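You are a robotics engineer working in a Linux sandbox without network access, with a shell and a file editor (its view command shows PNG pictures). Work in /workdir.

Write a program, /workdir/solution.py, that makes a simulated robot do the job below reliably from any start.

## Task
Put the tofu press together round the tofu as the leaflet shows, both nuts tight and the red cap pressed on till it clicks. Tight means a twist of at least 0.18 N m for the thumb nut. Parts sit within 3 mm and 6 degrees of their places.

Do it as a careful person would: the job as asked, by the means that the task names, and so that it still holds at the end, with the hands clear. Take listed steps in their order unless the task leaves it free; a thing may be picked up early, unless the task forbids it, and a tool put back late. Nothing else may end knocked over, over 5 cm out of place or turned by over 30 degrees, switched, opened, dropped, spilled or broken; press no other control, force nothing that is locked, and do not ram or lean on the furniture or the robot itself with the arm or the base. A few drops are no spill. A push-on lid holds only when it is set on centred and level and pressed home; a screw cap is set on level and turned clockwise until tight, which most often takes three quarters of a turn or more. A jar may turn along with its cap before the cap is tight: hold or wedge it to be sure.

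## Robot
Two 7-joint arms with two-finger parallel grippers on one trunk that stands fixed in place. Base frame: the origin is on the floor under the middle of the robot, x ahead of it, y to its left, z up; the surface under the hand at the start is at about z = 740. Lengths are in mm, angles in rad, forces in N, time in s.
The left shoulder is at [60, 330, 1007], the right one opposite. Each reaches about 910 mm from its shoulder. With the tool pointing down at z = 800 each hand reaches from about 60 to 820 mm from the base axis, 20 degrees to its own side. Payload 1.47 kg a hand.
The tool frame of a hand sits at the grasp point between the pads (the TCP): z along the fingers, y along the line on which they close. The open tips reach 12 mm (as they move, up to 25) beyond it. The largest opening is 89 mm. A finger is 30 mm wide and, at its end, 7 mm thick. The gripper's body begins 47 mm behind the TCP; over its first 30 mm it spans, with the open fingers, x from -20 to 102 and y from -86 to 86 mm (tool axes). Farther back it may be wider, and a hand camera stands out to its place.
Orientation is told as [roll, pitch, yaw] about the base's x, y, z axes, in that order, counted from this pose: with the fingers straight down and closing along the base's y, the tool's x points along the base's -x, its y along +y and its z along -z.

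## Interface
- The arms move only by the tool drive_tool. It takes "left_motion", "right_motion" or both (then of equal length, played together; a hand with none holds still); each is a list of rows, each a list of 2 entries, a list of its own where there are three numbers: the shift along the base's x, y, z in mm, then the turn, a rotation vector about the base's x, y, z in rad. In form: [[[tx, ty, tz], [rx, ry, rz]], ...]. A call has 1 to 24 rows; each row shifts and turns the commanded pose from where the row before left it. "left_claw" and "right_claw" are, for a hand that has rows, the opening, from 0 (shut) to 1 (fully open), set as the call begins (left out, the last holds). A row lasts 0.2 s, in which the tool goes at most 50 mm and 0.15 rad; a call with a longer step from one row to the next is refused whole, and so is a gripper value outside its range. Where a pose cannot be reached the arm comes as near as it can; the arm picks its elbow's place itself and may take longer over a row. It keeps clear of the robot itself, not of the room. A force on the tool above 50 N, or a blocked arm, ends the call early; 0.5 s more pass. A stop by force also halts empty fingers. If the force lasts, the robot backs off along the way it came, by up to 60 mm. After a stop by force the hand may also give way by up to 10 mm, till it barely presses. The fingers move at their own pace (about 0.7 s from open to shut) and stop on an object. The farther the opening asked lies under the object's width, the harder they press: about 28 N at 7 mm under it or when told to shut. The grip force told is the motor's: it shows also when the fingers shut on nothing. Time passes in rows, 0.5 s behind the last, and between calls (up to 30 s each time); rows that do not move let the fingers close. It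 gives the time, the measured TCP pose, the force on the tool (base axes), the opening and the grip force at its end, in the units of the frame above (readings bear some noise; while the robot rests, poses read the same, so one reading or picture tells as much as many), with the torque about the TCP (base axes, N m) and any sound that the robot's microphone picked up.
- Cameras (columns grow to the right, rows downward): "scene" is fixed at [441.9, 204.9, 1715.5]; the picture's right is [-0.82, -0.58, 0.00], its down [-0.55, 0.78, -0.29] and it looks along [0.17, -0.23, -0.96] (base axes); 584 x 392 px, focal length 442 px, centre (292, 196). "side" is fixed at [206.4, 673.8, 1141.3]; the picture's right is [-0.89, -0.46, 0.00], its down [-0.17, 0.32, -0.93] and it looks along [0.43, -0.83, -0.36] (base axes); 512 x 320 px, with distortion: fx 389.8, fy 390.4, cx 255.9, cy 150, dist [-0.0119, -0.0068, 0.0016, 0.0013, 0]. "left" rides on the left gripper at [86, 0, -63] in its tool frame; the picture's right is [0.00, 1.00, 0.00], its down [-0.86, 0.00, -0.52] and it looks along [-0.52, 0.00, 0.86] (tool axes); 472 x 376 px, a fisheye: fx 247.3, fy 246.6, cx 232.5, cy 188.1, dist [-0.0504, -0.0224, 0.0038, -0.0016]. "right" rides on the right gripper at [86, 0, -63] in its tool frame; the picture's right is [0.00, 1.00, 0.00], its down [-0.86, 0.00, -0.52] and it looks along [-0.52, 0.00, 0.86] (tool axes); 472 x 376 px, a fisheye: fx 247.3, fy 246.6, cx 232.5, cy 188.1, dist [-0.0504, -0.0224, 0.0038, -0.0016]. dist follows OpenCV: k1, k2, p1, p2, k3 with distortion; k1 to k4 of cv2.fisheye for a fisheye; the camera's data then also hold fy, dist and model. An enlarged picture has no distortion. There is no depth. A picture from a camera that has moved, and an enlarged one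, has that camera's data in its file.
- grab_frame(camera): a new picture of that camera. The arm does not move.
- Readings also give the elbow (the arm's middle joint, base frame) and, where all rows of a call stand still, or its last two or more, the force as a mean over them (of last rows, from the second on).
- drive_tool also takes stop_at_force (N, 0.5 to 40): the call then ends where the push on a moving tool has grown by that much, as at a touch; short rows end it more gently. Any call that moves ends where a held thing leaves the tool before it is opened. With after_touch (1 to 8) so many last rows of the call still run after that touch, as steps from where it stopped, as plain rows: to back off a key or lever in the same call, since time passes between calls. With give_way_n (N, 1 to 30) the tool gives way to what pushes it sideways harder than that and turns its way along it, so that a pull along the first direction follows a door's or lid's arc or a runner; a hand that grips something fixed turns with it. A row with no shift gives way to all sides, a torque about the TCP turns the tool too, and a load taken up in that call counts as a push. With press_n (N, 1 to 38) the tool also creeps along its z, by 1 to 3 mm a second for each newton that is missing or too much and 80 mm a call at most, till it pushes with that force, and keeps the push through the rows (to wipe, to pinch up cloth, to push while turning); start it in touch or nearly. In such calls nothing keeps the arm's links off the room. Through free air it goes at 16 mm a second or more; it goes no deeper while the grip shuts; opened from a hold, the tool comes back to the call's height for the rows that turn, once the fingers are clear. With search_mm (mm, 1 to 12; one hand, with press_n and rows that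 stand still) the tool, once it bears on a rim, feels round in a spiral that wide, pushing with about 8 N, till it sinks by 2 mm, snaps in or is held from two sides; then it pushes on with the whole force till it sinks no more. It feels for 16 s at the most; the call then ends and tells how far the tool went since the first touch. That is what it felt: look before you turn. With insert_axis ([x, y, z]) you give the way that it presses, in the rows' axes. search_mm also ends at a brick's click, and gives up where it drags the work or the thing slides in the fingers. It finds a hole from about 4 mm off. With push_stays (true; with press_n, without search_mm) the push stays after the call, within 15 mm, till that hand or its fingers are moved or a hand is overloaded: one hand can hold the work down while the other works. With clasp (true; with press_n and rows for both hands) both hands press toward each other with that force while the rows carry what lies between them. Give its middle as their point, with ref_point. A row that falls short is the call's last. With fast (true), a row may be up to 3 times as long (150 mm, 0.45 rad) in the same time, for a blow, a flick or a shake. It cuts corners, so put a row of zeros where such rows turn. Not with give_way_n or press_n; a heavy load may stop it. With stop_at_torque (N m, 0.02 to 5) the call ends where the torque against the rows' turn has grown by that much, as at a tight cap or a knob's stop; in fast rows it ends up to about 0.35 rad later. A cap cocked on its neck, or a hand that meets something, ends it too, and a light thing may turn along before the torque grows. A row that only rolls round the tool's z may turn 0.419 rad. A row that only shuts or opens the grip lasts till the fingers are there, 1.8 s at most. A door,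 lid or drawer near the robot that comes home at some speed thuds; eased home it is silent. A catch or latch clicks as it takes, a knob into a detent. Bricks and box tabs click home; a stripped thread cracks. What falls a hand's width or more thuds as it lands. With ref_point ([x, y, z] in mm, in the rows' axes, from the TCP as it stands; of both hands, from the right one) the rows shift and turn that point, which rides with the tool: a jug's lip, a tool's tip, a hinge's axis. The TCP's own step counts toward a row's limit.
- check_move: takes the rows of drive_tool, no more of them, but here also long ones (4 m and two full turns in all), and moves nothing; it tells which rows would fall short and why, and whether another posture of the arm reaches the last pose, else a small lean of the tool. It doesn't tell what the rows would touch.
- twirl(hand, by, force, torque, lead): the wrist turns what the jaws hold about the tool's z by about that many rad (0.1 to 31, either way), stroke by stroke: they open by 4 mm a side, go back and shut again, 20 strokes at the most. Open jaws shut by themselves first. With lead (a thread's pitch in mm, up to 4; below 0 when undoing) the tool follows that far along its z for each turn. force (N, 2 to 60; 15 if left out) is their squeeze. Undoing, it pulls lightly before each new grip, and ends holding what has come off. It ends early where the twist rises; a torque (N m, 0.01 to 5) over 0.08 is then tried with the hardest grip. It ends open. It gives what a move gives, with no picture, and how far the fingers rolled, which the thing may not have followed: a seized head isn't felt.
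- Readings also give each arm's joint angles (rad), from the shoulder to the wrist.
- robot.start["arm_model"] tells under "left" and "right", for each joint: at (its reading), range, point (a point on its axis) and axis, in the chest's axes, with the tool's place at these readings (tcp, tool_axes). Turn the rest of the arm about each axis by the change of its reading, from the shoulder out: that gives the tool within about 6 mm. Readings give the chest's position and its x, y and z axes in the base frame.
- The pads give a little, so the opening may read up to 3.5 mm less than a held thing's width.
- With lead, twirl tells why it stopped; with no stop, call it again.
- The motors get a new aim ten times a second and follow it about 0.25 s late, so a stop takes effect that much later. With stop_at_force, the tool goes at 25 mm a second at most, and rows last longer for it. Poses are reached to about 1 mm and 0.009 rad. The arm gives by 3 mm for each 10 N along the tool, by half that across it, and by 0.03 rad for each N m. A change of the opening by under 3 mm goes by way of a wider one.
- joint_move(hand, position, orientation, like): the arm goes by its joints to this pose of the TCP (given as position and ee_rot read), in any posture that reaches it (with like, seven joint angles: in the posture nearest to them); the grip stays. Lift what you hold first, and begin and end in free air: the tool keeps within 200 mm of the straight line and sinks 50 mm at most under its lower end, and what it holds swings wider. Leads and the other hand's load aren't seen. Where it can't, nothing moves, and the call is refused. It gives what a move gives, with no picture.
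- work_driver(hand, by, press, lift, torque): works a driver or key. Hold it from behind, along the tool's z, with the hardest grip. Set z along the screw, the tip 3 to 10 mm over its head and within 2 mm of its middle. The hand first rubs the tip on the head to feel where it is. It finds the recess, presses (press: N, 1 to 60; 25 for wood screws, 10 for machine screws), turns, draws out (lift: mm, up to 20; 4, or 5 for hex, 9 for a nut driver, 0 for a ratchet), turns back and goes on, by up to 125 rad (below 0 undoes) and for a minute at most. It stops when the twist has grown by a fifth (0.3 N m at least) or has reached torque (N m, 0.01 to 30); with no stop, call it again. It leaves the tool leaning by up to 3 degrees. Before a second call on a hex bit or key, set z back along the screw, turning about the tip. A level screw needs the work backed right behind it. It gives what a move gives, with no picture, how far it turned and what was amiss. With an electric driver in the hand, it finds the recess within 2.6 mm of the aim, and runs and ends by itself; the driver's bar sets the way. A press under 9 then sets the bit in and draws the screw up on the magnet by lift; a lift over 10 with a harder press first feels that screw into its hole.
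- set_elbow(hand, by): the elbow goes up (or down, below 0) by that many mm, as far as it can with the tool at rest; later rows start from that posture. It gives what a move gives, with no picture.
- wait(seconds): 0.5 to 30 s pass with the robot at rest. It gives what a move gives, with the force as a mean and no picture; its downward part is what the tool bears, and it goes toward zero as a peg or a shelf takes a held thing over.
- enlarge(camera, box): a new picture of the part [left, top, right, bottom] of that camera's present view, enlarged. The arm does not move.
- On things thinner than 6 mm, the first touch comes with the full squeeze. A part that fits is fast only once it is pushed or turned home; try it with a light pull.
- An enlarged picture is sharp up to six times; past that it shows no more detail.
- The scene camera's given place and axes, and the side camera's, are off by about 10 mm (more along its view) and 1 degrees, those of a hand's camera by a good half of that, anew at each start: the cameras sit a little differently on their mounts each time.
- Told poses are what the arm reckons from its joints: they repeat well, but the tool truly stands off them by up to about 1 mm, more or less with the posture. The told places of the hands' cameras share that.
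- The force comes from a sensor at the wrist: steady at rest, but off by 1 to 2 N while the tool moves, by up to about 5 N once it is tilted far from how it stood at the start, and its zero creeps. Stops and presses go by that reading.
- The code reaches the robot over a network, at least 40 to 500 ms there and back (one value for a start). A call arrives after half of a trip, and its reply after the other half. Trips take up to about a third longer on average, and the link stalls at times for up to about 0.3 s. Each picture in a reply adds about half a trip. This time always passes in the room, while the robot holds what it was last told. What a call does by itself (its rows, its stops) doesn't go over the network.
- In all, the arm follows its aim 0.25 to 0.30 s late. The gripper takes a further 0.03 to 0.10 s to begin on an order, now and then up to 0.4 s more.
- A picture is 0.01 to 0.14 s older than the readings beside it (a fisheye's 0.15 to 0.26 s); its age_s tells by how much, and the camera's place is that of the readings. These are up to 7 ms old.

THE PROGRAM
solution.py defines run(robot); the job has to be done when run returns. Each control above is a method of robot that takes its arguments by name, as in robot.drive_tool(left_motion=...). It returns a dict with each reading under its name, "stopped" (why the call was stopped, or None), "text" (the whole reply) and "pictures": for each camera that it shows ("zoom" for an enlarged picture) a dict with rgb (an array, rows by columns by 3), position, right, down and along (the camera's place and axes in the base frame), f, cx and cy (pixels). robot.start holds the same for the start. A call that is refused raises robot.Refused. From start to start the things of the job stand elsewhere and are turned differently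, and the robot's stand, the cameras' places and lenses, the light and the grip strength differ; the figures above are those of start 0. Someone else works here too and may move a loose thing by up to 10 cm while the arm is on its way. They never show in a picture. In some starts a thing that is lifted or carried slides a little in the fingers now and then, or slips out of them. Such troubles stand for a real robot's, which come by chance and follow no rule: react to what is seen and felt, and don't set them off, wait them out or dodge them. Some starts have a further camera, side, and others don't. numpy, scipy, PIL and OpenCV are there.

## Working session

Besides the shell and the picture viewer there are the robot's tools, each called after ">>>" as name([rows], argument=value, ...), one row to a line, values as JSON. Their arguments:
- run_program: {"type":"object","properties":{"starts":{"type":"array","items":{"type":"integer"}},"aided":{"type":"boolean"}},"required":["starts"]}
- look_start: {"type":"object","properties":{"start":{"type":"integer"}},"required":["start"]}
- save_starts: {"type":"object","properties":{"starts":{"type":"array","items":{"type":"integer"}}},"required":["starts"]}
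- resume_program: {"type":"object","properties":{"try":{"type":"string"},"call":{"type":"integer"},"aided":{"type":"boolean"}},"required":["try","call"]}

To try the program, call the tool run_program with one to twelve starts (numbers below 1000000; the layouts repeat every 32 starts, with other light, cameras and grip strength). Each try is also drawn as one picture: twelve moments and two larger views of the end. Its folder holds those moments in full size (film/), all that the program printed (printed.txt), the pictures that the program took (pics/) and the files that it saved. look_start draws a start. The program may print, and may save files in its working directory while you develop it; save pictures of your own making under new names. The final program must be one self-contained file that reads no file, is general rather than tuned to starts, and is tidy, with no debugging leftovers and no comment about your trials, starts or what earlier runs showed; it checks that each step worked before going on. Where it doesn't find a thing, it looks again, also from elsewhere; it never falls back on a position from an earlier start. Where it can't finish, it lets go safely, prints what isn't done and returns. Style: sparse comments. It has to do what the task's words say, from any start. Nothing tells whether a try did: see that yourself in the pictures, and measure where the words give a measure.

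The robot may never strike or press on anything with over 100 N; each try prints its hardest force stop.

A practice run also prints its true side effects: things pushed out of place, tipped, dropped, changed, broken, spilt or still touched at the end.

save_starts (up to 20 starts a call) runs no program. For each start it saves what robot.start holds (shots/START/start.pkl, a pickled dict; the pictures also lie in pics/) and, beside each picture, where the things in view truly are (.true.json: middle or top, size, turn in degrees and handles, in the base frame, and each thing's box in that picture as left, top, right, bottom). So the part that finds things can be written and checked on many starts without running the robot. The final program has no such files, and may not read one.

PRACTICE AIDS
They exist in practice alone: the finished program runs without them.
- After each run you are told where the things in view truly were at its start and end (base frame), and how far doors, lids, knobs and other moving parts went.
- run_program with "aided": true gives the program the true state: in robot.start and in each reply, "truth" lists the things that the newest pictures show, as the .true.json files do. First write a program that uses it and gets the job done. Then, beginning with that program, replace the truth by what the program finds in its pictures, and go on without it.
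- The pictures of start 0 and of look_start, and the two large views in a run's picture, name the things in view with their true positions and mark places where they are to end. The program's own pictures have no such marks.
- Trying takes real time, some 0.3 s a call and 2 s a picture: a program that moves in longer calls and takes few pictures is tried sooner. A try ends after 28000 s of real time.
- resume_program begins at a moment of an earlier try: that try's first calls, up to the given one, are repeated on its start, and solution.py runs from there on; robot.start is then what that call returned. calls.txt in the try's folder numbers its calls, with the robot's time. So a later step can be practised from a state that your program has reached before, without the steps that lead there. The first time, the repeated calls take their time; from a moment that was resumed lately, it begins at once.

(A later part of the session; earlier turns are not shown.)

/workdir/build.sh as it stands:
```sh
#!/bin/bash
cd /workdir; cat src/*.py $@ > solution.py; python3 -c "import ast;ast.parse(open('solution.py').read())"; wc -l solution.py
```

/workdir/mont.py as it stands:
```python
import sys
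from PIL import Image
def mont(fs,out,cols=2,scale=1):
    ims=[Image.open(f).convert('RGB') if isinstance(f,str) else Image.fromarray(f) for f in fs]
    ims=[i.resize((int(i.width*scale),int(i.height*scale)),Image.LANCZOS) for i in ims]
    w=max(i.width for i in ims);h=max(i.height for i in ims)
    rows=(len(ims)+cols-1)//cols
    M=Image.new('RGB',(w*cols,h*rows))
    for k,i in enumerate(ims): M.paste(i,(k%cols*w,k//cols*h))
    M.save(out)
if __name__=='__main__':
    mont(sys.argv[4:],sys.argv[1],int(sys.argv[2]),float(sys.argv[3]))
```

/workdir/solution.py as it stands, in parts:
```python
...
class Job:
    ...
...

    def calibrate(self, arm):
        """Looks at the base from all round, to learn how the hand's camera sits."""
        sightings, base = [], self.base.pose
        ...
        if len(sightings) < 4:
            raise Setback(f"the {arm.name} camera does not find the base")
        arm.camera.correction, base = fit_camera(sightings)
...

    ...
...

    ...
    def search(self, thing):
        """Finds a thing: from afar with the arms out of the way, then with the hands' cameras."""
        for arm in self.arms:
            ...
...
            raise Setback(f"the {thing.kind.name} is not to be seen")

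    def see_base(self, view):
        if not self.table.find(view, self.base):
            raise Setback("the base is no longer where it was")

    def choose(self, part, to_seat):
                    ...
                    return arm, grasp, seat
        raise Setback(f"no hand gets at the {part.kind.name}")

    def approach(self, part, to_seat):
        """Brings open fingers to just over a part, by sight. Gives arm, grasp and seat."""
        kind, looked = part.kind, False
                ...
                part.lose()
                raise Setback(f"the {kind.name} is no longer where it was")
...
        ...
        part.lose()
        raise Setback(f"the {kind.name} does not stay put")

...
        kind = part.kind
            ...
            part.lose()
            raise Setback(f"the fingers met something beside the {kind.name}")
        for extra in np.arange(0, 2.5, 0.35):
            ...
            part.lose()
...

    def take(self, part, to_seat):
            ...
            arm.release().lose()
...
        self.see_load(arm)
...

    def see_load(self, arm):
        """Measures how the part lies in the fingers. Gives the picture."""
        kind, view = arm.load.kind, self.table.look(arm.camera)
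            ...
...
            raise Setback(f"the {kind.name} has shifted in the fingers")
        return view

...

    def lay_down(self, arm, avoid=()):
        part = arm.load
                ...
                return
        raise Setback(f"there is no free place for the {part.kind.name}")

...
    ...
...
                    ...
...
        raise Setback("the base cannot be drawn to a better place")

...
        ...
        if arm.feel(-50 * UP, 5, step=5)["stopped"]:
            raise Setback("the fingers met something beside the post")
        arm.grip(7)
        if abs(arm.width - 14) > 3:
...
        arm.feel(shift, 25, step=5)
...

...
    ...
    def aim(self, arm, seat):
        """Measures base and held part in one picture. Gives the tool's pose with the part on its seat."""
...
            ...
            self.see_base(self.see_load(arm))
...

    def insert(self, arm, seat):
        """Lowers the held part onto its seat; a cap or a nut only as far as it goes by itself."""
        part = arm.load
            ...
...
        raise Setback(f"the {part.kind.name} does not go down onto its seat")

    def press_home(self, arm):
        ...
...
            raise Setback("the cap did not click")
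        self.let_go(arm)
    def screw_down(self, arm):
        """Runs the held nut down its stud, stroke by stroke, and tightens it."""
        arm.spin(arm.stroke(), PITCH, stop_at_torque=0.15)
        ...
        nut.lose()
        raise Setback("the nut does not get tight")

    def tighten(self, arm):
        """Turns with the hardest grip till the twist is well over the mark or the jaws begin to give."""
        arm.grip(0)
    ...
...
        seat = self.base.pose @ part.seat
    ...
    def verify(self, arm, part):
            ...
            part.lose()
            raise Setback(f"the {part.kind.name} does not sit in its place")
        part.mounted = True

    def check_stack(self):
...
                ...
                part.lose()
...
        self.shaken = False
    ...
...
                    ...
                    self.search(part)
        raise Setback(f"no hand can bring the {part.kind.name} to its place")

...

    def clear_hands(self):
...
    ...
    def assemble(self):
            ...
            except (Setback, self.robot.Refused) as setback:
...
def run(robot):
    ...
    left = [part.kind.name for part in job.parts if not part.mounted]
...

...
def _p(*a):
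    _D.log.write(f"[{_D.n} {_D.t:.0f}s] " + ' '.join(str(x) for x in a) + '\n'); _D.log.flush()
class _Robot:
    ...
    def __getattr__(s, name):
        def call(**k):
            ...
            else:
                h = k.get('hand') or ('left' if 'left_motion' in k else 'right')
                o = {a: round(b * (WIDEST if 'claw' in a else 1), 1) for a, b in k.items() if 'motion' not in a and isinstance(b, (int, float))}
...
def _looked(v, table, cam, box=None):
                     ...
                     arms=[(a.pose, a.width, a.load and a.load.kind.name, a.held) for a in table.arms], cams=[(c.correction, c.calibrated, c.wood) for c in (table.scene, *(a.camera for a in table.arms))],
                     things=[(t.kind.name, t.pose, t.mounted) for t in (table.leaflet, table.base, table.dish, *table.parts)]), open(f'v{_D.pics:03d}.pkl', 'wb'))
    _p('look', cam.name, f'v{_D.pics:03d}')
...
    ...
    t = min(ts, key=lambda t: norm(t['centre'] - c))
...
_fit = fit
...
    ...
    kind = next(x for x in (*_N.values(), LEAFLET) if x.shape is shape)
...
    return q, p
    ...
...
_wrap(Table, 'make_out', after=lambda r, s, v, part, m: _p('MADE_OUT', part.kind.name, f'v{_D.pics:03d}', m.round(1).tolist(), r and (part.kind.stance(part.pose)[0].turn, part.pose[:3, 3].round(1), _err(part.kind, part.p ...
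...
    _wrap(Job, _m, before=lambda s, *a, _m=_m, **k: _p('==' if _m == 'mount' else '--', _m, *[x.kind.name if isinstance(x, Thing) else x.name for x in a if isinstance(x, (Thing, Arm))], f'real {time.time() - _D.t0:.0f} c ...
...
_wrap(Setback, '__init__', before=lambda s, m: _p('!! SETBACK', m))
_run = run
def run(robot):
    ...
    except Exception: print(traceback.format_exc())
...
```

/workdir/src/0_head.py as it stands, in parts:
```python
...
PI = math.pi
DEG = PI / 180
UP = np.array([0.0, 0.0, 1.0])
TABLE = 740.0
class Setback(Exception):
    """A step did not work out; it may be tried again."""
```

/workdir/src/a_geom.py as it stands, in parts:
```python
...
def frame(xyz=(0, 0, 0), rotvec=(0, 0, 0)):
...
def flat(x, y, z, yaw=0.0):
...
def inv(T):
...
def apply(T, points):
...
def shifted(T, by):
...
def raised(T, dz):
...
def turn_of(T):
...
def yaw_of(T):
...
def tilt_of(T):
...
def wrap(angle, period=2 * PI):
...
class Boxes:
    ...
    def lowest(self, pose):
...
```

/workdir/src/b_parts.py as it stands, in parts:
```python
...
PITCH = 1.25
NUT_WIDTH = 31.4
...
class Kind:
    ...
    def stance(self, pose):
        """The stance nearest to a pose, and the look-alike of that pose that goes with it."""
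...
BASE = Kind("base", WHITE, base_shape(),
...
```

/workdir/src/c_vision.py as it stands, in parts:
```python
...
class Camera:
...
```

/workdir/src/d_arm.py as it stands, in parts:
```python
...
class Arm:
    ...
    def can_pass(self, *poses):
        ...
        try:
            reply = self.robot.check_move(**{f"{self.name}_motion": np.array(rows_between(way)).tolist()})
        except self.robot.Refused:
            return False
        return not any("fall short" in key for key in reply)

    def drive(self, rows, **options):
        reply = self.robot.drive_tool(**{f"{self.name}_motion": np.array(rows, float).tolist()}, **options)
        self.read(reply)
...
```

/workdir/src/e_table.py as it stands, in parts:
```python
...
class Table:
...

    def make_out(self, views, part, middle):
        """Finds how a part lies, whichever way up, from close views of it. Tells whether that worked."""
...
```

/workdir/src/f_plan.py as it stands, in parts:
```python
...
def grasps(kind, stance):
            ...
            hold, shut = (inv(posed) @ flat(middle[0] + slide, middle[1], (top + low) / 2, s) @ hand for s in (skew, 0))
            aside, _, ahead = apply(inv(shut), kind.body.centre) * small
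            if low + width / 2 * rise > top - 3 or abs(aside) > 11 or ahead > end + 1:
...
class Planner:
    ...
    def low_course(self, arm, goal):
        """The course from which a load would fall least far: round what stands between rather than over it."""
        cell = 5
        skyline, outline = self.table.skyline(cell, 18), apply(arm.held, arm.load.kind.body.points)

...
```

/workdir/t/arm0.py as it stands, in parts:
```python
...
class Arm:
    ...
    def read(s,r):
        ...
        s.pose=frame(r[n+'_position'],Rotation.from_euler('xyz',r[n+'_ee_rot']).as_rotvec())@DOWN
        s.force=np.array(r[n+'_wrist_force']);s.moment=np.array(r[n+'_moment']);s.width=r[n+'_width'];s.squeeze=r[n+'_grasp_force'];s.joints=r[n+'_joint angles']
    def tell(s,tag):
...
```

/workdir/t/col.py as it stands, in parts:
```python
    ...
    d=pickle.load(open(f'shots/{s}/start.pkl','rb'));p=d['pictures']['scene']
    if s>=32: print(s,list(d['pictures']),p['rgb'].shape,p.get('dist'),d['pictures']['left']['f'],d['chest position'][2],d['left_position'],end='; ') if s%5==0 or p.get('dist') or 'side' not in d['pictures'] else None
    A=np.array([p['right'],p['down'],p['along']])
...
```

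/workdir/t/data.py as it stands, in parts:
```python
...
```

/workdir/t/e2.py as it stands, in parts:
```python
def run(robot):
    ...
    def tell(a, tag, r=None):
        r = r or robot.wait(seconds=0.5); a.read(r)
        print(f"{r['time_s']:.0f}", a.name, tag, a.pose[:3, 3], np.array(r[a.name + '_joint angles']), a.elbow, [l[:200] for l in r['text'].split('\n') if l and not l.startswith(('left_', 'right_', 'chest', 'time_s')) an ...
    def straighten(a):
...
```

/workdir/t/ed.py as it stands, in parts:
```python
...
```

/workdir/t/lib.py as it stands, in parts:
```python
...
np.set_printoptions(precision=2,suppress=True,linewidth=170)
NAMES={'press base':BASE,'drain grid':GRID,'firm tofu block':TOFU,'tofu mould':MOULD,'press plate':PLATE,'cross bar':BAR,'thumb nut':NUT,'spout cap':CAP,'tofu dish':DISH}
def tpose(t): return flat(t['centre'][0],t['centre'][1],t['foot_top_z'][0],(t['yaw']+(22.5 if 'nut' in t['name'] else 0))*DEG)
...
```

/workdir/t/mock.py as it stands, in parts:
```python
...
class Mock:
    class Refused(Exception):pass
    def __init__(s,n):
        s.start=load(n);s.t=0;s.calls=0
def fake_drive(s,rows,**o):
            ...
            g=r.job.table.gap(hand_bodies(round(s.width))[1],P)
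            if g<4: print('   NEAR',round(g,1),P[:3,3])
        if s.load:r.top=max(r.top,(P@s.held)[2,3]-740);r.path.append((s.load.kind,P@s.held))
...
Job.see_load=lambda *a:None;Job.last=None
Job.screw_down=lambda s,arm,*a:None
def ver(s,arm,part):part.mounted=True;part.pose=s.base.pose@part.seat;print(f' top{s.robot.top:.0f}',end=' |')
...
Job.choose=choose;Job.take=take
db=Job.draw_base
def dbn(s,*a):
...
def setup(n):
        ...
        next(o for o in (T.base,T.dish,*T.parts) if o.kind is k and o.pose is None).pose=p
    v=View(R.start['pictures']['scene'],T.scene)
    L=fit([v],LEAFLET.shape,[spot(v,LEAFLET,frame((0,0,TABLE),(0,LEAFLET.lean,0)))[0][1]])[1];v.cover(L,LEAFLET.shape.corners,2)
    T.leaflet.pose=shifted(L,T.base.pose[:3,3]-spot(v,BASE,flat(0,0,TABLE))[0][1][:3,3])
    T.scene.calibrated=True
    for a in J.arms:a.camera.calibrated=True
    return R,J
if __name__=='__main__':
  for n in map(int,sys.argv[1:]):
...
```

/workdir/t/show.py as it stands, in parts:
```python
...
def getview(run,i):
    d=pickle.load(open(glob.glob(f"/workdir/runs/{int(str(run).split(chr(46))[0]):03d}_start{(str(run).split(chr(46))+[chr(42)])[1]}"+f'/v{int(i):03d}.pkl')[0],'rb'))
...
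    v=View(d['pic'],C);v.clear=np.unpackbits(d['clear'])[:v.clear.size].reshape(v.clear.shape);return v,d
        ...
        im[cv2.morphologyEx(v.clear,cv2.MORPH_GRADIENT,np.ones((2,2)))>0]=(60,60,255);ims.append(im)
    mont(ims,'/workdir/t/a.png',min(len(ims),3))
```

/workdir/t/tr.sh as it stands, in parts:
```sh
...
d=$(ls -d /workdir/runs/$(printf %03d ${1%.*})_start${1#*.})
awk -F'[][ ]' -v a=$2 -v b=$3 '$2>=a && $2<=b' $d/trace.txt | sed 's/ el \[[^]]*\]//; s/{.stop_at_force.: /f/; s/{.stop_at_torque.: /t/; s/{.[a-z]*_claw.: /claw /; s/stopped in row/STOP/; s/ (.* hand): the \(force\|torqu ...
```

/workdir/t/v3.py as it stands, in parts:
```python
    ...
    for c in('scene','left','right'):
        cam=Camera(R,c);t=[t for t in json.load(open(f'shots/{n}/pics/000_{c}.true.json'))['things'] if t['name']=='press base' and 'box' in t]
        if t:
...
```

```bash
cd /workdir; cat > src/g_job.py <<'E'


# ---------------------------------------------------------------- the job

ATTEMPTS = 6


class Job:
    def __init__(self, robot):
        self.robot = robot
        self.table = Table(robot)
        self.planner = Planner(self.table)
        self.arms, self.base, self.parts = self.table.arms, self.table.base, self.table.parts
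        self.shaken = False     # something may have fallen on what is already put together

    def travel(self, arm, goal):
        arm.follow(self.planner.way(arm, goal), rest=2)
        if norm((goal - arm.pose)[:3, 3]) > 3:
            arm.settle(goal, 0)

    def park(self, arm):
        place = arm.shoulder + (240, 70 * arm.side, 0)
        if norm(place - arm.pose[:3, 3]) > 10:
            arm.follow(self.planner.way(arm, arm.upright(place, np.clip(arm.joints[6] + PI, 1, 5.2))), rest=1)
            arm.straighten()

    def use(self, arm):
        self.park(self.arms[arm is self.arms[0]])
        if not arm.camera.calibrated:
            self.calibrate(arm)
        return arm

    def nearer_arm(self, place):
        return self.use(self.arms[bool(place[1] < 0)])

    def views_round(self, arm, place, count=4, radius=None):
        """Pictures of a place from all round; with a radius, close ones."""
        if arm.width < 80:
            arm.grip(WIDEST)
        for winding in np.linspace(0.8, 5.4, count)[::1 if arm.joints[6] < 0 else -1]:
            self.travel(arm, self.planner.outlook(arm, place, winding))
            yield self.table.look(arm.camera, radius and arm.camera.fisheye_box(place, radius))

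    def calibrate(self, arm):
        """Looks at the base from all round, to learn how the hand's camera sits."""
        sightings, base = [], self.base.pose
        for view in self.views_round(arm, base[:3, 3], 5):
            for guess in self.table.candidates(view, self.base)[:1] + [base]:
                pose = self.table.identify(view, self.base, guess, LOOSE)
                if pose is not None:
                    sightings.append((view, pose))
                    base = flat(*pose[:2, 3], TABLE, yaw_of(pose))
                    break
        if len(sightings) < 4:
            raise Setback(f"the {arm.name} camera does not find the base")
        arm.camera.correction, base = fit_camera(sightings)
        arm.camera.calibrated = True
        self.table.put(self.base, base)

    def overviews(self):
        for arm, (x, y) in itertools.product(self.arms, ((360, 340), (600, 380), (640, 110), (380, 110))):
            self.park(self.arms[arm is self.arms[0]])
            self.travel(arm, arm.drawn_in(arm.upright((x, y * arm.side, TABLE + 230), 0.5)))
            yield self.table.look(arm.camera)

    def signs_of(self, part):
        """Places where a missing part may be."""
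        yield from self.table.patches(self.table.look(self.table.scene), part)
        if part.lost_at is not None:
            yield part.lost_at
        for view in self.overviews():
            yield from self.table.patches(view, part)[:1]

    def inspect(self, part, place):
        arm, kind = self.nearer_arm(place), part.kind
        middle = gather(self.table.without_lookalikes(self.views_round(arm, place), part), kind, place)
        return middle is not None and self.table.make_out(
            self.views_round(self.nearer_arm(middle), middle, radius=1.3 * kind.body.radius + 20), part, middle)

    def search(self, thing):
        """Finds a thing: from afar with the arms out of the way, then with the hands' cameras."""
        for arm in self.arms:
            self.park(arm)
        if thing in self.table.survey():
            return
        if thing is self.base:
            found = any(self.table.find(view, thing) for view in self.overviews())
        else:
            found = any(self.inspect(thing, place) for place in self.signs_of(thing))
        if not found:
            thing.lost_at = None
            raise Setback(f"the {thing.kind.name} is not to be seen")

    def see_base(self, view):
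        if not self.table.find(view, self.base):
            raise Setback("the base is no longer where it was")

    def choose(self, part, to_seat):
        for direct in (True, False)[not to_seat:]:
            for arm, grasp, seat in self.planner.picks(part, direct)[:12]:
                self.use(arm)
                poses = [part.pose @ grasp.hold] + ([self.base.pose @ seat @ grasp.hold] if direct else [])
                if arm.can_pass(*(p for pose in poses for p in (arm.drawn_in(raised(pose, 100)), pose))):
                    return arm, grasp, seat
        raise Setback(f"no hand gets at the {part.kind.name}")

    def approach(self, part, to_seat):
        """Brings open fingers to just over a part, by sight. Gives arm, grasp and seat."""
        kind, looked = part.kind, False
        for _ in range(8):
            arm, grasp, seat = self.choose(part, to_seat)
            near = part.pose @ grasp.hold @ frame((0, 0, -grasp.depth))
            hover = arm.drawn_in(raised(near, 55))
            arrived = looked and norm((hover - arm.pose)[:2, 3]) < 25 and norm(turn_of(inv(hover) @ arm.pose)) < 0.25
            if not arrived:
                self.travel(arm, hover)
            if abs(arm.width - grasp.opening) > 1.5:
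                arm.grip(grasp.opening)
            if arrived:
                arm.settle(near, 1)
            before, view = part.pose, self.table.look(arm.camera)
            looked = self.table.find(view, part)
            if kind is CAP and abs(before[2, 2]) > 0.99:
                part.pose = shifted(before, (part.pose - before)[:3, 3])
            change = inv(before) @ part.pose
            if arrived and looked and norm(change[:3, 3]) < 3 and norm(turn_of(change)) < 0.08:
                return arm, grasp, seat
            if not arrived and not looked:
                part.lose()
                raise Setback(f"the {kind.name} is no longer where it was")
            for other in self.table.neighbours(part, 60):
                if not other.mounted:
                    self.table.follow(view, other, 0.85)
        part.lose()
        raise Setback(f"the {kind.name} does not stay put")

    def seize(self, part, to_seat):
        """Shuts the fingers on a part. Gives the arm, and the seat if the grasp serves for putting it there."""
        kind = part.kind
        arm, grasp, seat = self.approach(part, to_seat)
        pick = part.pose @ grasp.hold
        if arm.feel((pick - arm.pose)[:3, 3], 4, step=3)["stopped"] and arm.pose[2, 3] > pick[2, 3] + 3:
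            part.lose()
            raise Setback(f"the fingers met something beside the {kind.name}")
        for extra in np.arange(0, 2.5, 0.35):
            arm.grip(grasp.width - kind.squeeze - extra)
            if arm.squeeze > 2.6 or kind is not TOFU:
                break
        if arm.squeeze < 2 or arm.width > grasp.width + 8:
            part.lose()
            raise Setback(f"the fingers did not shut on the {kind.name}")
        arm.load, arm.grasp, arm.held = part, grasp, inv(arm.pose) @ pick @ inv(grasp.shut)
        arm.held[1, 3] = inv(grasp.shut)[1, 3]
        return arm, seat

    def take(self, part, to_seat):
        arm, seat = self.seize(part, to_seat)
        if arm.feel(LIFT * UP, 8, step=4.5)["stopped"]:
            arm.release().lose()
            raise Setback(f"the {part.kind.name} does not come up")
        self.see_load(arm)
        self.table.survey()
        return arm, seat

    def see_load(self, arm):
        """Measures how the part lies in the fingers. Gives the picture."""
        kind, view = arm.load.kind, self.table.look(arm.camera)
        best, held = 0, arm.held
        for doubt in (PINCHED, GRIPPED, FALLEN)[kind.period == PI:]:
            share, pose = fit([view], kind.shape, [arm.pose @ held], doubt, arm.pose)
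            if share > best + 0.07:
                best, arm.held = share, inv(arm.pose) @ pose
            if best > 0.88:
                break
        if best < 0.55:
            arm.held = held
            raise Setback(f"the {kind.name} has shifted in the fingers")
        return view

    def let_go(self, arm):
        arm.release()
        arm.grip(arm.width + 12)
        if arm.grasp.tips or not arm.grasp.square:
            arm.feel(-arm.pose[:3, 2] * (arm.grasp.depth + 10), 8, step=4.5)
        arm.rise(65)

    def lay_down(self, arm, avoid=()):
        part = arm.load
        for goal in itertools.islice(self.planner.free_places(arm, avoid), 30):
            if arm.can_pass(raised(goal, LIFT), goal):
                self.travel(arm, raised(goal, 18))
                arm.feel(-24 * UP, 2.5, step=2)
                self.let_go(arm)
                if arm.grasp.tips:
                    part.lose()
                else:
                    part.pose = self.table.settled(part, raised(part.pose, TABLE - part.kind.body.lowest(part.pose)))
                return
        raise Setback(f"there is no free place for the {part.kind.name}")

    def move_aside(self, part, avoid=()):
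        self.lay_down(self.take(part, False)[0], avoid)
        if part.pose is None:
            self.search(part)

    def draw_base(self, wedged=None):
        """Draws the base by a post, to within reach and off a wedged part."""
        for in_way, post, shift, passed in self.planner.pulls(wedged):
            if not any(self.planner.post_holds(post, shift)):
                continue
            for part in in_way:
                self.move_aside(part, passed)
            for arm, pose in self.planner.post_holds(post, shift):
                if self.use(arm).can_pass(raised(pose, 50), pose, shifted(pose, shift)):
                    return self.pull_post(arm, inv(self.base.pose) @ pose, shift)
        raise Setback("the base cannot be drawn to a better place")

    def pull_post(self, arm, hold, shift):
        start = self.base.pose
        self.travel(arm, arm.drawn_in(raised(start @ hold, 70)))
        arm.grip(36)
        self.see_base(self.table.look(arm.camera))
        if differ(BASE, start, self.base.pose)[0] > 10:
            raise Setback("the base is no longer where it was")
        arm.settle(raised(self.base.pose @ hold, 50), 1)
        if arm.feel(-50 * UP, 5, step=5)["stopped"]:
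            raise Setback("the fingers met something beside the post")
        arm.grip(7)
        if abs(arm.width - 14) > 3:
            raise Setback("the fingers did not shut on the post")
        arm.feel(shift, 25, step=5)
        self.table.put(self.base, shifted(self.base.pose, (arm.pose - self.base.pose @ hold)[:3, 3] * (1, 1, 0)))
        arm.grip(36)
        arm.rise(80)
        self.see_base(self.table.look(arm.camera))

    def make_room(self, part):
        """Moves away whatever keeps the fingers from a part."""
        for other in self.table.neighbours(part, 30):
            if other is self.base and part not in self.table.on_base():
                self.draw_base(part)
            elif other in self.parts and not other.mounted and self.planner.picks(other, False):
                self.move_aside(other)
            else:
                continue
            part.lose()
            return self.search(part)
        raise Setback(f"no hand gets at the {part.kind.name}")

    def aim(self, arm, seat):
        """Measures base and held part in one picture. Gives the tool's pose with the part on its seat."""
        for attempt in range(4):
            goal = flat(*self.base.pose[:3, 3], yaw_of(self.base.pose)) @ seat @ inv(arm.held)
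            over = raised(goal, arm.load.entry + 23)
            if attempt and norm((over - arm.pose)[:3, 3]) < 8:
                return goal
            if arm.slack(over) < -8 or self.table.room(arm, raised(goal, 6), arm.width) < 4:
                break
            self.travel(arm, over)
            self.see_base(self.see_load(arm))
        raise Setback(f"the {arm.load.kind.name} cannot be put in as it is held")

    def insert(self, arm, seat):
        """Lowers the held part onto its seat; a cap or a nut only as far as it goes by itself."""
        part = arm.load
        for offset in ((0, 0, 0), (0, 0, 0), (0.8, 0, 0), (-0.8, 0, 0), (0, 0.8, 0), (0, -0.8, 0)):
            goal = self.aim(arm, seat @ frame(offset))
            arm.settle(raised(goal, part.entry + 4), 3 if part.kind in (GRID, BAR, NUT) else 1)
            arm.feel((goal[2, 3] - 4 - arm.pose[2, 3]) * UP, 3, step=1.5)
            if arm.pose[2, 3] < goal[2, 3] + (9.5 if part.kind in (CAP, NUT) else 2):
                return
            arm.rise(goal[2, 3] + part.entry + 23 - arm.pose[2, 3])
        raise Setback(f"the {part.kind.name} does not go down onto its seat")

    def press_home(self, arm):
        arm.load.fast = any(arm.feel(-18 * UP, force).get("heard") for force in (16, 22))
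        if not arm.load.fast:
            raise Setback("the cap did not click")
        self.let_go(arm)

    def screw_down(self, arm):
        """Runs the held nut down its stud, stroke by stroke, and tightens it."""
        arm.spin(arm.stroke(), PITCH, stop_at_torque=0.15)
        nut = arm.release()
        for _ in range(14):
            arm.grip(NUT_WIDTH + 11)
            arm.spin(-(arm.stroke(-1) // NUT.period) * NUT.period)
            arm.grip(NUT_WIDTH - 3)
            if arm.squeeze < 1:
                break
            if arm.spin(arm.stroke(), PITCH, stop_at_torque=0.15) and self.tighten(arm):
                nut.fast = True
                arm.grip(NUT_WIDTH + 12)
                return arm.rise(65)
        nut.lose()
        raise Setback("the nut does not get tight")

    def tighten(self, arm):
        """Turns with the hardest grip till the twist is well over the mark or the jaws begin to give."""
        arm.grip(0)
        flats, twists = arm.width, []
        while arm.stroke() > -0.3 and len(twists) < 30:
            arm.spin(0.06)
            twists.append(arm.twist)
            flats, twist = min(flats, arm.width), np.mean(twists[-5:])
            if len(twists) > 6 and twist > 0.4 or arm.width > flats + 0.9:
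                return twist > 0.2
            if len(twists) > 8 and twist < 0.06:
                break
        return False

    def sits(self, views, part):
        """Whether the pictures show a part in its place."""
        seat = self.base.pose @ part.seat
        turns = np.arange(3) * NUT.period / 3 if part.kind is NUT else [0]
        share, part.pose = self.table.measure(views, part, [seat @ flat(0, 0, 0, turn) for turn in turns])
        return share > 0.55 and self.table.on_seat(part)

    def verify(self, arm, part):
        view = self.table.look(arm.camera)
        self.see_base(view)
        if not self.sits([view], part):
            part.lose()
            raise Setback(f"the {part.kind.name} does not sit in its place")
        part.mounted = True

    def check_stack(self):
        """Looks whether the uppermost of the loosely stacked parts is still in its place."""
        for part in [part for part in self.parts if part.mounted and not part.fast][-1:]:
            place = self.base.pose[:3, 3]
            views = list(self.views_round(self.nearer_arm(place), place))
            self.see_base(views[0])
            if not self.sits(views, part):
                part.lose()
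                raise Setback(f"the {part.kind.name} has left its place")
        self.shaken = False

    def get_bearings(self):
        self.search(self.base)
        self.park(self.nearer_arm(self.base.pose[:3, 3]))
        self.table.align_scene()

    def fetch(self, part):
        """Takes a part in a grasp that serves for its seat; frees, rights or shifts it first where need be."""
        for _ in range(7):
            if not self.planner.picks(part, False):
                self.make_room(part)
            elif self.shaken and not part.lies_plainly():
                self.move_aside(part)
            else:
                if self.shaken:
                    self.check_stack()
                if not self.planner.workable(self.base.pose):
                    self.draw_base()
                self.table.pair_nuts()
                arm, seat = self.take(part, True)
                if seat is not None:
                    return arm, seat
                self.lay_down(arm)
                if part.pose is None:
                    self.search(part)
        raise Setback(f"no hand can bring the {part.kind.name} to its place")

    def mount(self, part):
        if not self.table.on_seat(part):
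            part.fast = False
            for other in self.table.on_base()[::-1]:
                if other is not part and not other.mounted:
                    self.move_aside(other)
            arm, seat = self.fetch(part)
            self.insert(arm, seat)
        elif part.kind in (CAP, NUT) and not part.fast:
            arm, _ = self.seize(part, True)
            arm.feel(-3 * UP, 3)
        else:
            part.mounted = True
            return
        {CAP: self.press_home, NUT: self.screw_down}.get(part.kind, self.let_go)(arm)
        self.verify(arm, part)

    def clear_hands(self):
        for arm in sorted(self.arms, key=lambda arm: arm.pose[2, 3]):
            if arm.load and arm.feel(20 * UP, 8, step=4.5)["stopped"]:
                arm.release().lose()
            if arm.load:
                self.table.survey()
                self.lay_down(arm)
            elif arm.squeeze > 1:
                arm.grip(arm.width + 10)
            self.park(arm)

    def assemble(self):
        setbacks, tidy = collections.Counter(), False
        while todo := [part for part in self.parts if not part.mounted]:
            try:
                if not tidy:
                    self.clear_hands()
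                if not self.table.scene.calibrated:
                    self.get_bearings()
                self.table.survey()
                for part in todo:
                    if part.pose is None and (part is todo[0] or part.lost_at is not None):
                        self.search(part)
                self.mount(todo[0])
                tidy = True
            except (Setback, self.robot.Refused) as setback:
                print(f"Setback: {setback}.")
                tidy, self.shaken = False, True
                setbacks[todo[0]] += 1
                if setbacks[todo[0]] == ATTEMPTS:
                    return

    def withdraw(self):
        for _ in range(3):
            with contextlib.suppress(Setback, self.robot.Refused):
                return self.clear_hands()


def run(robot):
    job = Job(robot)
    job.assemble()
    job.withdraw()
    left = [part.kind.name for part in job.parts if not part.mounted]
    print("Not in place: " + ", ".join(left) + "." if left else "The press is put together.")
E
cat > t/debug.py <<'E'


# ======== debug appendix
import pickle, time, traceback
np.set_printoptions(precision=2, suppress=True, linewidth=170)
_N = {'press base': BASE, 'drain grid': GRID, 'firm tofu block': TOFU, 'tofu mould': MOULD, 'press plate': PLATE, 'cross bar': BAR, 'thumb nut': NUT, 'spout cap': CAP, 'tofu dish': DISH}
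class _D: t = 0; n = 0; truth = []; job = None; log = None; pics = 0; last = {}; t0 = time.time(); quiet = False
def _p(*a):
    _D.log.write(f"[{_D.n} {_D.t:.0f}s] " + ' '.join(str(x) for x in a) + '\n'); _D.log.flush()
class _Robot:
    def __init__(s, r): s.r = r; s.start = r.start; s.Refused = r.Refused
    def __getattr__(s, name):
        def call(**k):
            try: r = getattr(s.r, name)(**k)
            except s.r.Refused as e: _p('REFUSED', name, e); raise
            finally: _D.n += 1
            _D.t = r.get('time_s', _D.t)
            if name == 'enlarge':
                _D.truth = r.get('truth') or []; _D.pic = r['pictures']['zoom']
            elif name == 'check_move':
                if any('fall short' in x for x in r): _p('check', r['text'][:260].replace('\n', ' '))
            else:
                h = k.get('hand') or ('left' if 'left_motion' in k else 'right')
                o = {a: round(b * (WIDEST if 'claw' in a else 1), 1) for a, b in k.items() if 'motion' not in a and isinstance(b, (int, float))}
                extra = [l[:170] for l in r['text'].split('\n') if l and not l.startswith(('left_', 'right_', 'chest', 'time_s', 'stopped')) and 'joints allow' not in l]
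                rows = np.array(k.get(h + '_motion', np.zeros((1, 2, 3))))
                _p('  .', h[0], len(rows) if name == 'drive_tool' else name, rows[:, 0].sum(0).round(1), o or '', r[h + '_position'], 'F', r[h + '_wrist_force'], 'M', r[h + '_moment'][2], 'w', r[h + '_width'], r[h + '_grasp_force'], 'j7', r[h + '_joint angles'][6], 'el', np.array(r[h + '_joint angles'][:6]), (r['stopped'] or '')[:45], *extra)
            return r
        return call
def _wrap(cls, name, before=None, after=None):
    f = getattr(cls, name)
    def g(*a, **k):
        if before: before(*a, **k)
        r = f(*a, **k)
        if after: after(r, *a, **k)
        return r
    setattr(cls, name, g)
def _looked(v, table, cam, box=None):
    _D.pics += 1
    pickle.dump(dict(pic=_D.pic, cam=cam.name, corr=cam.correction, mount=cam.mount, wood=cam.wood, clear=np.packbits(v.clear), truth=_D.truth, n=_D.n,
                     arms=[(a.pose, a.width, a.load and a.load.kind.name, a.held) for a in table.arms], cams=[(c.correction, c.calibrated, c.wood) for c in (table.scene, *(a.camera for a in table.arms))],
                     things=[(t.kind.name, t.pose, t.mounted) for t in (table.leaflet, table.base, table.dish, *table.parts)]), open(f'v{_D.pics:03d}.pkl', 'wb'))
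    _p('look', cam.name, f'v{_D.pics:03d}')
    for t in _D.truth:
        key = t['name']; c = np.array(t['centre']); old = _D.last.setdefault(key, [])
        if all(norm(c - o) > 3 for o in old[-(2 if 'nut' in key else 1):]):
            if len(old) > ('nut' in key): _p('   moved', key, c, t['yaw'], t['tilt'])
            if 'nut' in key and len(old) >= 2:
                keep = [o for o in old[-2:] if any(u['name'] == key and norm(o - u['centre']) < 3 for u in _D.truth)]
                old += keep[:1] or old[-2:-1]
            old.append(c)
_wrap(Table, 'look', after=_looked)
def _err(kind, p):
    c = apply(p, (0, 0, kind.body.corners[..., 2].max() / 2))
    ts = [t for t in _D.truth if _N.get(t['name']) is kind]
    if not ts: return ''
    t = min(ts, key=lambda t: norm(t['centre'] - c))
    return f"err {(c - t['centre']).round(1)} {wrap(yaw_of(p) - (t['yaw'] + 22.5 * (kind is NUT)) * DEG, kind.period) / DEG:.1f} tilt {tilt_of(p) / DEG:.0f}/{t['tilt']}"
_fit = fit
def fit(views, shape, guesses, *a, **k):
    q, p = _fit(views, shape, guesses, *a, **k)
    kind = next(x for x in (*_N.values(), LEAFLET) if x.shape is shape)
    if q > 0: _p('   fit', kind.name, f'{q:.2f}', p[:3, 3].round(1), f'{yaw_of(p) / DEG:.1f}', (p[:2, 2] / DEG).round(1), 'd', (p - guesses[0])[:3, 3].round(1), _err(kind, p))
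    return q, p
_gather = gather
def gather(views, kind, near):
    m = _gather(views, kind, near); _p('GATHER', kind.name, f'v{_D.pics:03d}', np.round(near).tolist(), None if m is None else m.round(1).tolist(), '' if m is None else _err(kind, frame(m - kind.body.centre))); return m
_wrap(Table, 'make_out', after=lambda r, s, v, part, m: _p('MADE_OUT', part.kind.name, f'v{_D.pics:03d}', m.round(1).tolist(), r and (part.kind.stance(part.pose)[0].turn, part.pose[:3, 3].round(1), _err(part.kind, part.pose))))
for _m in ('calibrate', 'search', 'inspect', 'take', 'lay_down', 'draw_base', 'make_room', 'move_aside', 'check_stack', 'insert', 'screw_down', 'tighten', 'verify', 'mount', 'clear_hands'):
    _wrap(Job, _m, before=lambda s, *a, _m=_m, **k: _p('==' if _m == 'mount' else '--', _m, *[x.kind.name if isinstance(x, Thing) else x.name for x in a if isinstance(x, (Thing, Arm))], f'real {time.time() - _D.t0:.0f} cpu {time.process_time():.0f}'))
_wrap(Job, 'choose', after=lambda r, *a: _p('chose', r[0].name, f'tilt {r[1].tilt / DEG:.0f} cost {r[1].cost:.2f} open {r[1].opening:.0f}', 'tips' if r[1].tips else 'relay' if r[2] is None else ''))
_wrap(Setback, '__init__', before=lambda s, m: _p('!! SETBACK', m))
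_run = run
def run(robot):
    _D.log = open('trace.txt', 'w')
    try: _run(_Robot(robot))
    except Exception: print(traceback.format_exc())
    print(f'calls {_D.n} pictures {_D.pics} sim {_D.t:.0f} real {time.time() - _D.t0:.0f} cpu {time.process_time():.0f}')
E
sed -i "s/' RELAY' if g.tipped is None else ' TIP'/' TIP' if g.tips else ' RELAY'/; s/L=fit(v,/L=fit([v],/" t/mock.py
sed -i "s/class C: correction=d\['corr'\];wood=d\['wood'\]/class C: correction=d['corr'];wood=d['wood'];mount=d['mount'] if 'mount' in d else told_pose(d['pic'])/" t/show.py
./build.sh t/debug.py; mkdir -p bak; cp -r /tmp/src_v1 bak/v1; cp -r src bak/v2a; timeout 500 python3 t/mock.py 0 3 4 10
```

```text
1786 solution.py
0 [849.  10.] cap r t0 c0.0 top63 | grid l t20 c0.6   NEAR 3.8 [653.   -48.   794.37]
   NEAR 3.8 [653.   -48.   794.37]
 top65 | tofu l t10 c0.2 top69 | mould r t10 c0.2 top99 | plate r t0 c0.0 top111 | bar l t10 c1.1 RELAY bar l t0 c0.0 top158 | nut l t0 c0.0 top158 | nut r t10 c0.3 RELAY nut r t0 c0.0 top158 | sim 303s calls 141 cpu 54s
3 [864.  60.] cap r t0 c0.0 top65 | grid l t20 c0.6   NEAR 3.8 [514.93 -27.38 794.37]
   NEAR 3.8 [514.93 -27.38 794.37]
 top65 | tofu l t10 c0.2 top65 | mould l t10 c0.2 top155 | plate l t20 c0.3 top111 | bar r t0 c0.0 top158 | nut l t0 c0.0 top158 |Setback: no hand gets at the nut.
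Setback: no hand gets at the nut.
Setback: no hand gets at the nut.
Setback: no hand gets at the nut.
Setback: no hand gets at the nut.
Setback: no hand gets at the nut.
 sim 239s calls 109 cpu 33s
4 [866. -17.] DRAG [-91.92 -91.92] cap r t0 c0.0 top63 | grid l t20 c0.6   NEAR 3.8 [ 636.27 -109.51  794.37]
   NEAR 3.8 [ 636.27 -109.51  794.37]
 top53 | tofu l t10 c0.2 top63 | mould l t10 c0.2 top155 | plate r t0 c0.0 top111 | bar r t0 c0.0 top158 | nut l t0 c0.1 top158 | nut r t15 c0.4 RELAY nut r t0 c0.0 top158 | sim 307s calls 139 cpu 38s
10 [907.  45.] cap r t-5 c0.1 top63 | grid r t20 c0.6   NEAR 3.8 [620.69   8.7  794.37]
   NEAR 3.8 [620.69   8.7  794.37]
 top65 | tofu l t-20 c1.3 RELAY tofu l t10 c0.2 top65 | mould r t10 c0.2 top99 | plate r t0 c0.0 top111 | bar r t40 c1.1 RELAY bar r t0 c0.0 top158 | nut l t0 c0.0 top158 | nut r t0 c0.0 top236 | sim 313s calls 143 cpu 27s
```

```bash
cd /workdir; cat > t/paths.py <<'E'
exec(open('/workdir/t/mock.py').read().split("if __name__")[0])
ims=[]
for n in map(int,sys.argv[1:]):
    R,J=setup(n);im=np.full((480,640,3),255,np.uint8)
    P=lambda q:np.c_[320-q[:,1]*.55,480-(q[:,0]-200)*.55].round().astype(np.int32)
    for t in J.table.standing():
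        for b in apply(t.pose,t.kind.body.corners): cv2.polylines(im,[cv2.convexHull(P(b))],True,(0,0,0))
    print(n,end='');J.assemble();print()
    for (k,a),(k2,b) in zip(R.path,R.path[1:]):
        if k is k2 and norm((a-b)[:3,3])<70:
            h=k.body.lowest(b)-740;c=(0,160,0) if h<45 else (0,0,255) if h<75 else (255,150,0) if h<120 else (255,0,0) if h<170 else (255,0,255)
            cv2.polylines(im,[P(np.array([a[:3,3],b[:3,3]]))],False,c,2)
    cv2.putText(im,str(n),(5,25),0,1,(0,0,0));ims.append(im)
mont(ims,'/workdir/t/a.png',min(3,len(ims)))
E
sed -i "s/if g<4: print/if g<3: print/" t/mock.py
python3 - <<'E'
exec(open('/workdir/t/ed.py').read())
F='src/f_plan.py'
sub(F,'aside, _, ahead = apply(inv(shut), kind.body.centre) * small','aside, _, ahead = apply(inv(shut), kind.body.centre) * (small and (tumbled or slide != 0))')
sub(F,'cell = 5\n','cell = 4\n')
sub(F,'skyline(cell, 18)','skyline(cell, 16)')
E
timeout 500 python3 t/paths.py 3 4 10 1 2 8
```

```text
3 cap r t0 c0.0 top85 | grid l t20 c0.6 top65 | tofu l t10 c0.2 top65 | mould l t10 c0.2 top99 | plate l t20 c0.3 top111 | bar r t0 c0.0 top158 | nut l t0 c0.0 top158 | nut r t45 c1.0 RELAY nut r t0 c0.0 top158 |
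4 DRAG [-91.92 -91.92] cap r t0 c0.0 top63 | grid l t20 c0.6 top53 | tofu l t10 c0.2 top63 | mould l t10 c0.2 top99 | plate r t0 c0.0 top111 | bar r t0 c0.0 top158 | nut l t0 c0.1 top158 | nut r t15 c0.3 RELAY nut r t0 c0.0 top158 |
10 cap r t-5 c0.1 top63 | grid r t20 c0.6 top65 | tofu l t-20 c1.3 RELAY tofu l t10 c0.2 top65 | mould r t10 c0.2 top99 | plate r t0 c0.0 top111 | bar r t40 c1.1 RELAY bar r t0 c0.0 top158 | nut l t0 c0.0 top158 | nut r t0 c0.0 top236 |
1 cap r t30 c0.5 RELAY cap l t0 c0.0 top95 | grid l t20 c0.6 top55 | tofu l t10 c0.2 top63 | mould r t10 c0.2 top99 | plate r t-10 c0.2 top111 | bar l t0 c0.5 RELAY bar l t0 c0.0 top158 | nut l t0 c0.0 top158 | nut l t0 c0.0 top158 |
2 DRAG [-30.   0.] cap l t0 c0.0 top75 | grid l t20 c0.6 top65 | tofu l t10 c0.2 top65 | mould r t20 c0.5 top99 | plate r t-10 c0.2 top111 | bar l t10 c1.1 RELAY bar l t0 c0.0 top158 | nut l t0 c0.0 top158 | nut r t0 c0.0 top236 |
8 cap r t-5 c0.1 top95 | grid l t20 c0.6 top65 | tofu l t10 c0.2 top69 | mould l t10 c0.2 top99 | plate r t0 c0.0 top111 | bar r t10 c1.1 RELAY bar r t0 c0.0 top158 | nut l t0 c0.0 top158 | nut r t0 c0.0 top236 |
```

View /workdir/t/a.png

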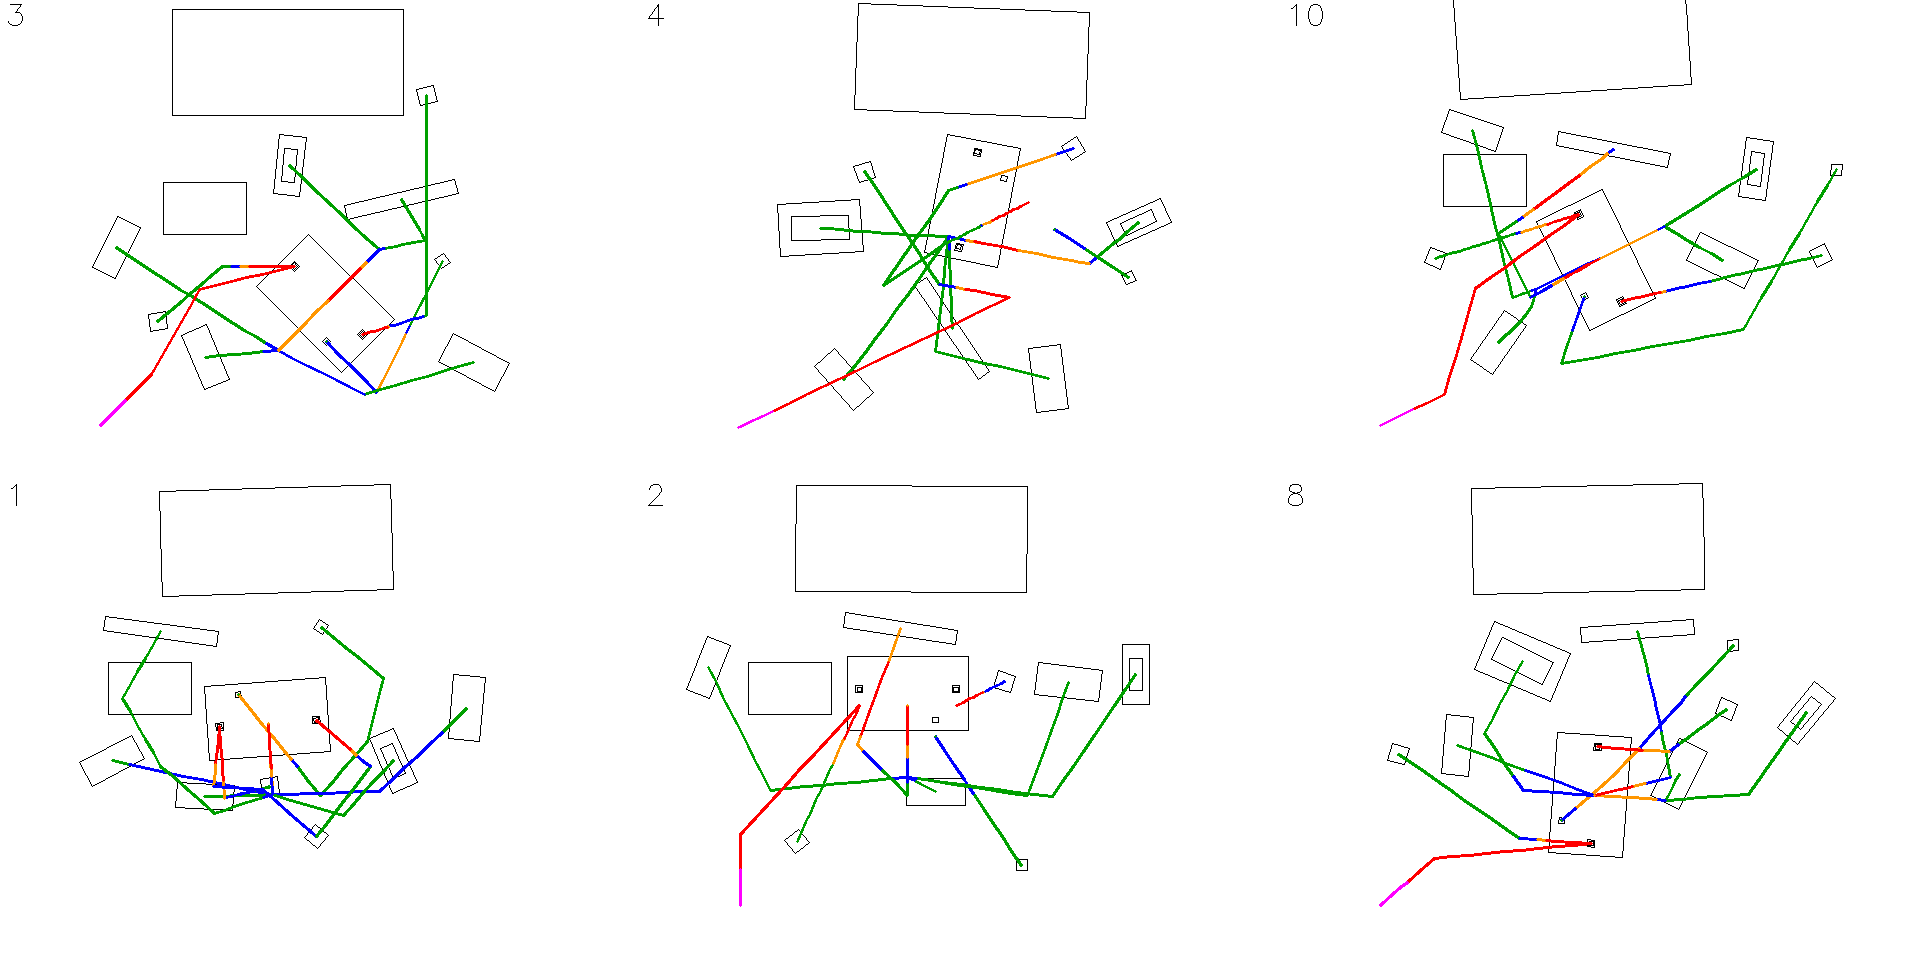

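```bash
cd /workdir; sed -i "s/Job.screw_down=lambda s,arm,\*a:None/Job.screw_down=lambda s,arm,*a:arm.release()/" t/mock.py; python3 - <<'E'
exec(open('/workdir/t/lib.py').read())
for k in (CAP,NUT,GRID,TOFU,MOULD,PLATE,BAR):
    for s in k.stances:
        t0=time.time();g=grasps(k,s);b=g[0]
        print(k.name,s.turn,len(g),sum(x.tips for x in g),f'{time.time()-t0:.1f}s best cost {b.cost:.2f} w {b.width:.0f} open {b.opening:.0f} tilt {b.tilt/DEG:.0f} depth {b.depth:.0f} release tilt {tilt_of(b.rest@b.shut@DOWN)/DEG:.0f} centre in tool',apply(inv(b.shut),k.body.centre),f'end {tip(b.width):.0f}')
E
./build.sh t/debug.py
```

```text
cap (0, 0, 0) 1568 0 0.2s best cost 0.00 w 20 open 38 tilt 0 depth 22 release tilt 0 centre in tool [ 0.    0.   19.99] end 25
cap (0, 90, 0) 528 16 0.1s best cost 0.88 w 20 open 38 tilt 35 depth 31 release tilt 35 centre in tool [-0.68 -0.   25.96] end 25
cap (180, 0, 0) 2112 256 0.2s best cost 0.88 w 20 open 38 tilt 35 depth 31 release tilt 35 centre in tool [-0.68  0.   25.96] end 25
nut (0, 0, 0) 720 0 0.1s best cost 0.00 w 31 open 49 tilt 0 depth 19 release tilt 0 centre in tool [-0.    0.   21.59] end 25
nut (0, 90, 0) 624 20 0.1s best cost 0.77 w 31 open 49 tilt 40 depth 46 release tilt 35 centre in tool [ 1.55 -0.   22.74] end 25
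nut (180, 0, 0) 1008 64 0.1s best cost 1.03 w 31 open 49 tilt 45 depth 33 release tilt 35 centre in tool [-6.23  0.   24.46] end 25
grid (0, 0, 0) 1530 0 0.2s best cost 0.00 w 49 open 67 tilt 0 depth 16 release tilt 0 centre in tool [ 0.    0.   22.27] end 23
grid (90, 0, 0) 630 550 0.1s best cost 0.65 w 16 open 37 tilt 0 depth 19 release tilt 30 centre in tool [-0.   -4.79 36.86] end 25
grid (0, 90, 0) 1260 418 0.1s best cost 0.70 w 49 open 67 tilt -30 depth 35 release tilt 40 centre in tool [19.5  -0.   56.55] end 23
tofu (0, 0, 0) 2430 0 0.2s best cost 0.00 w 45 open 63 tilt 0 depth 33 release tilt 0 centre in tool [ 0.    0.   15.32] end 23
tofu (90, 0, 0) 630 320 0.1s best cost 0.83 w 36 open 58 tilt 0 depth 23 release tilt 40 centre in tool [ 0.    3.75 30.26] end 24
tofu (0, 90, 0) 1260 438 0.1s best cost 0.70 w 45 open 63 tilt -30 depth 47 release tilt 40 centre in tool [13.   -0.   45.83] end 23
mould (0, 0, 0) 2430 0 0.2s best cost 0.00 w 58 open 76 tilt 0 depth 32 release tilt 0 centre in tool [ 0.    0.   25.23] end 21
mould (90, 0, 0) 450 230 0.1s best cost 0.91 w 58 open 77 tilt 0 depth 17 release tilt 48 centre in tool [ 0.    3.13 40.03] end 21
mould (0, 90, 0) 1260 454 0.1s best cost 0.70 w 58 open 76 tilt -30 depth 45 release tilt 40 centre in tool [17.25 -0.   51.11] end 21
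plate (0, 0, 0) 4860 0 0.4s best cost 0.00 w 24 open 42 tilt 0 depth 25 release tilt 0 centre in tool [ 0.    0.   23.92] end 25
plate (90, 0, 0) 630 430 0.1s best cost 0.65 w 8 open 29 tilt 0 depth 13 release tilt 30 centre in tool [ 0.   18.18 39.65] end 25
plate (180, 0, 0) 450 420 0.1s best cost 0.60 w 49 open 68 tilt 0 depth 16 release tilt 31 centre in tool [-0.   -1.63 30.66] end 23
bar (0, 0, 0) 2430 0 0.2s best cost 0.00 w 26 open 44 tilt 0 depth 20 release tilt 0 centre in tool [ 0.    0.   19.85] end 25
bar (90, 0, 0) 630 490 0.1s best cost 0.65 w 16 open 36 tilt 0 depth 16 release tilt 30 centre in tool [-0.  -2.2 28.7] end 25
1786 solution.py
```

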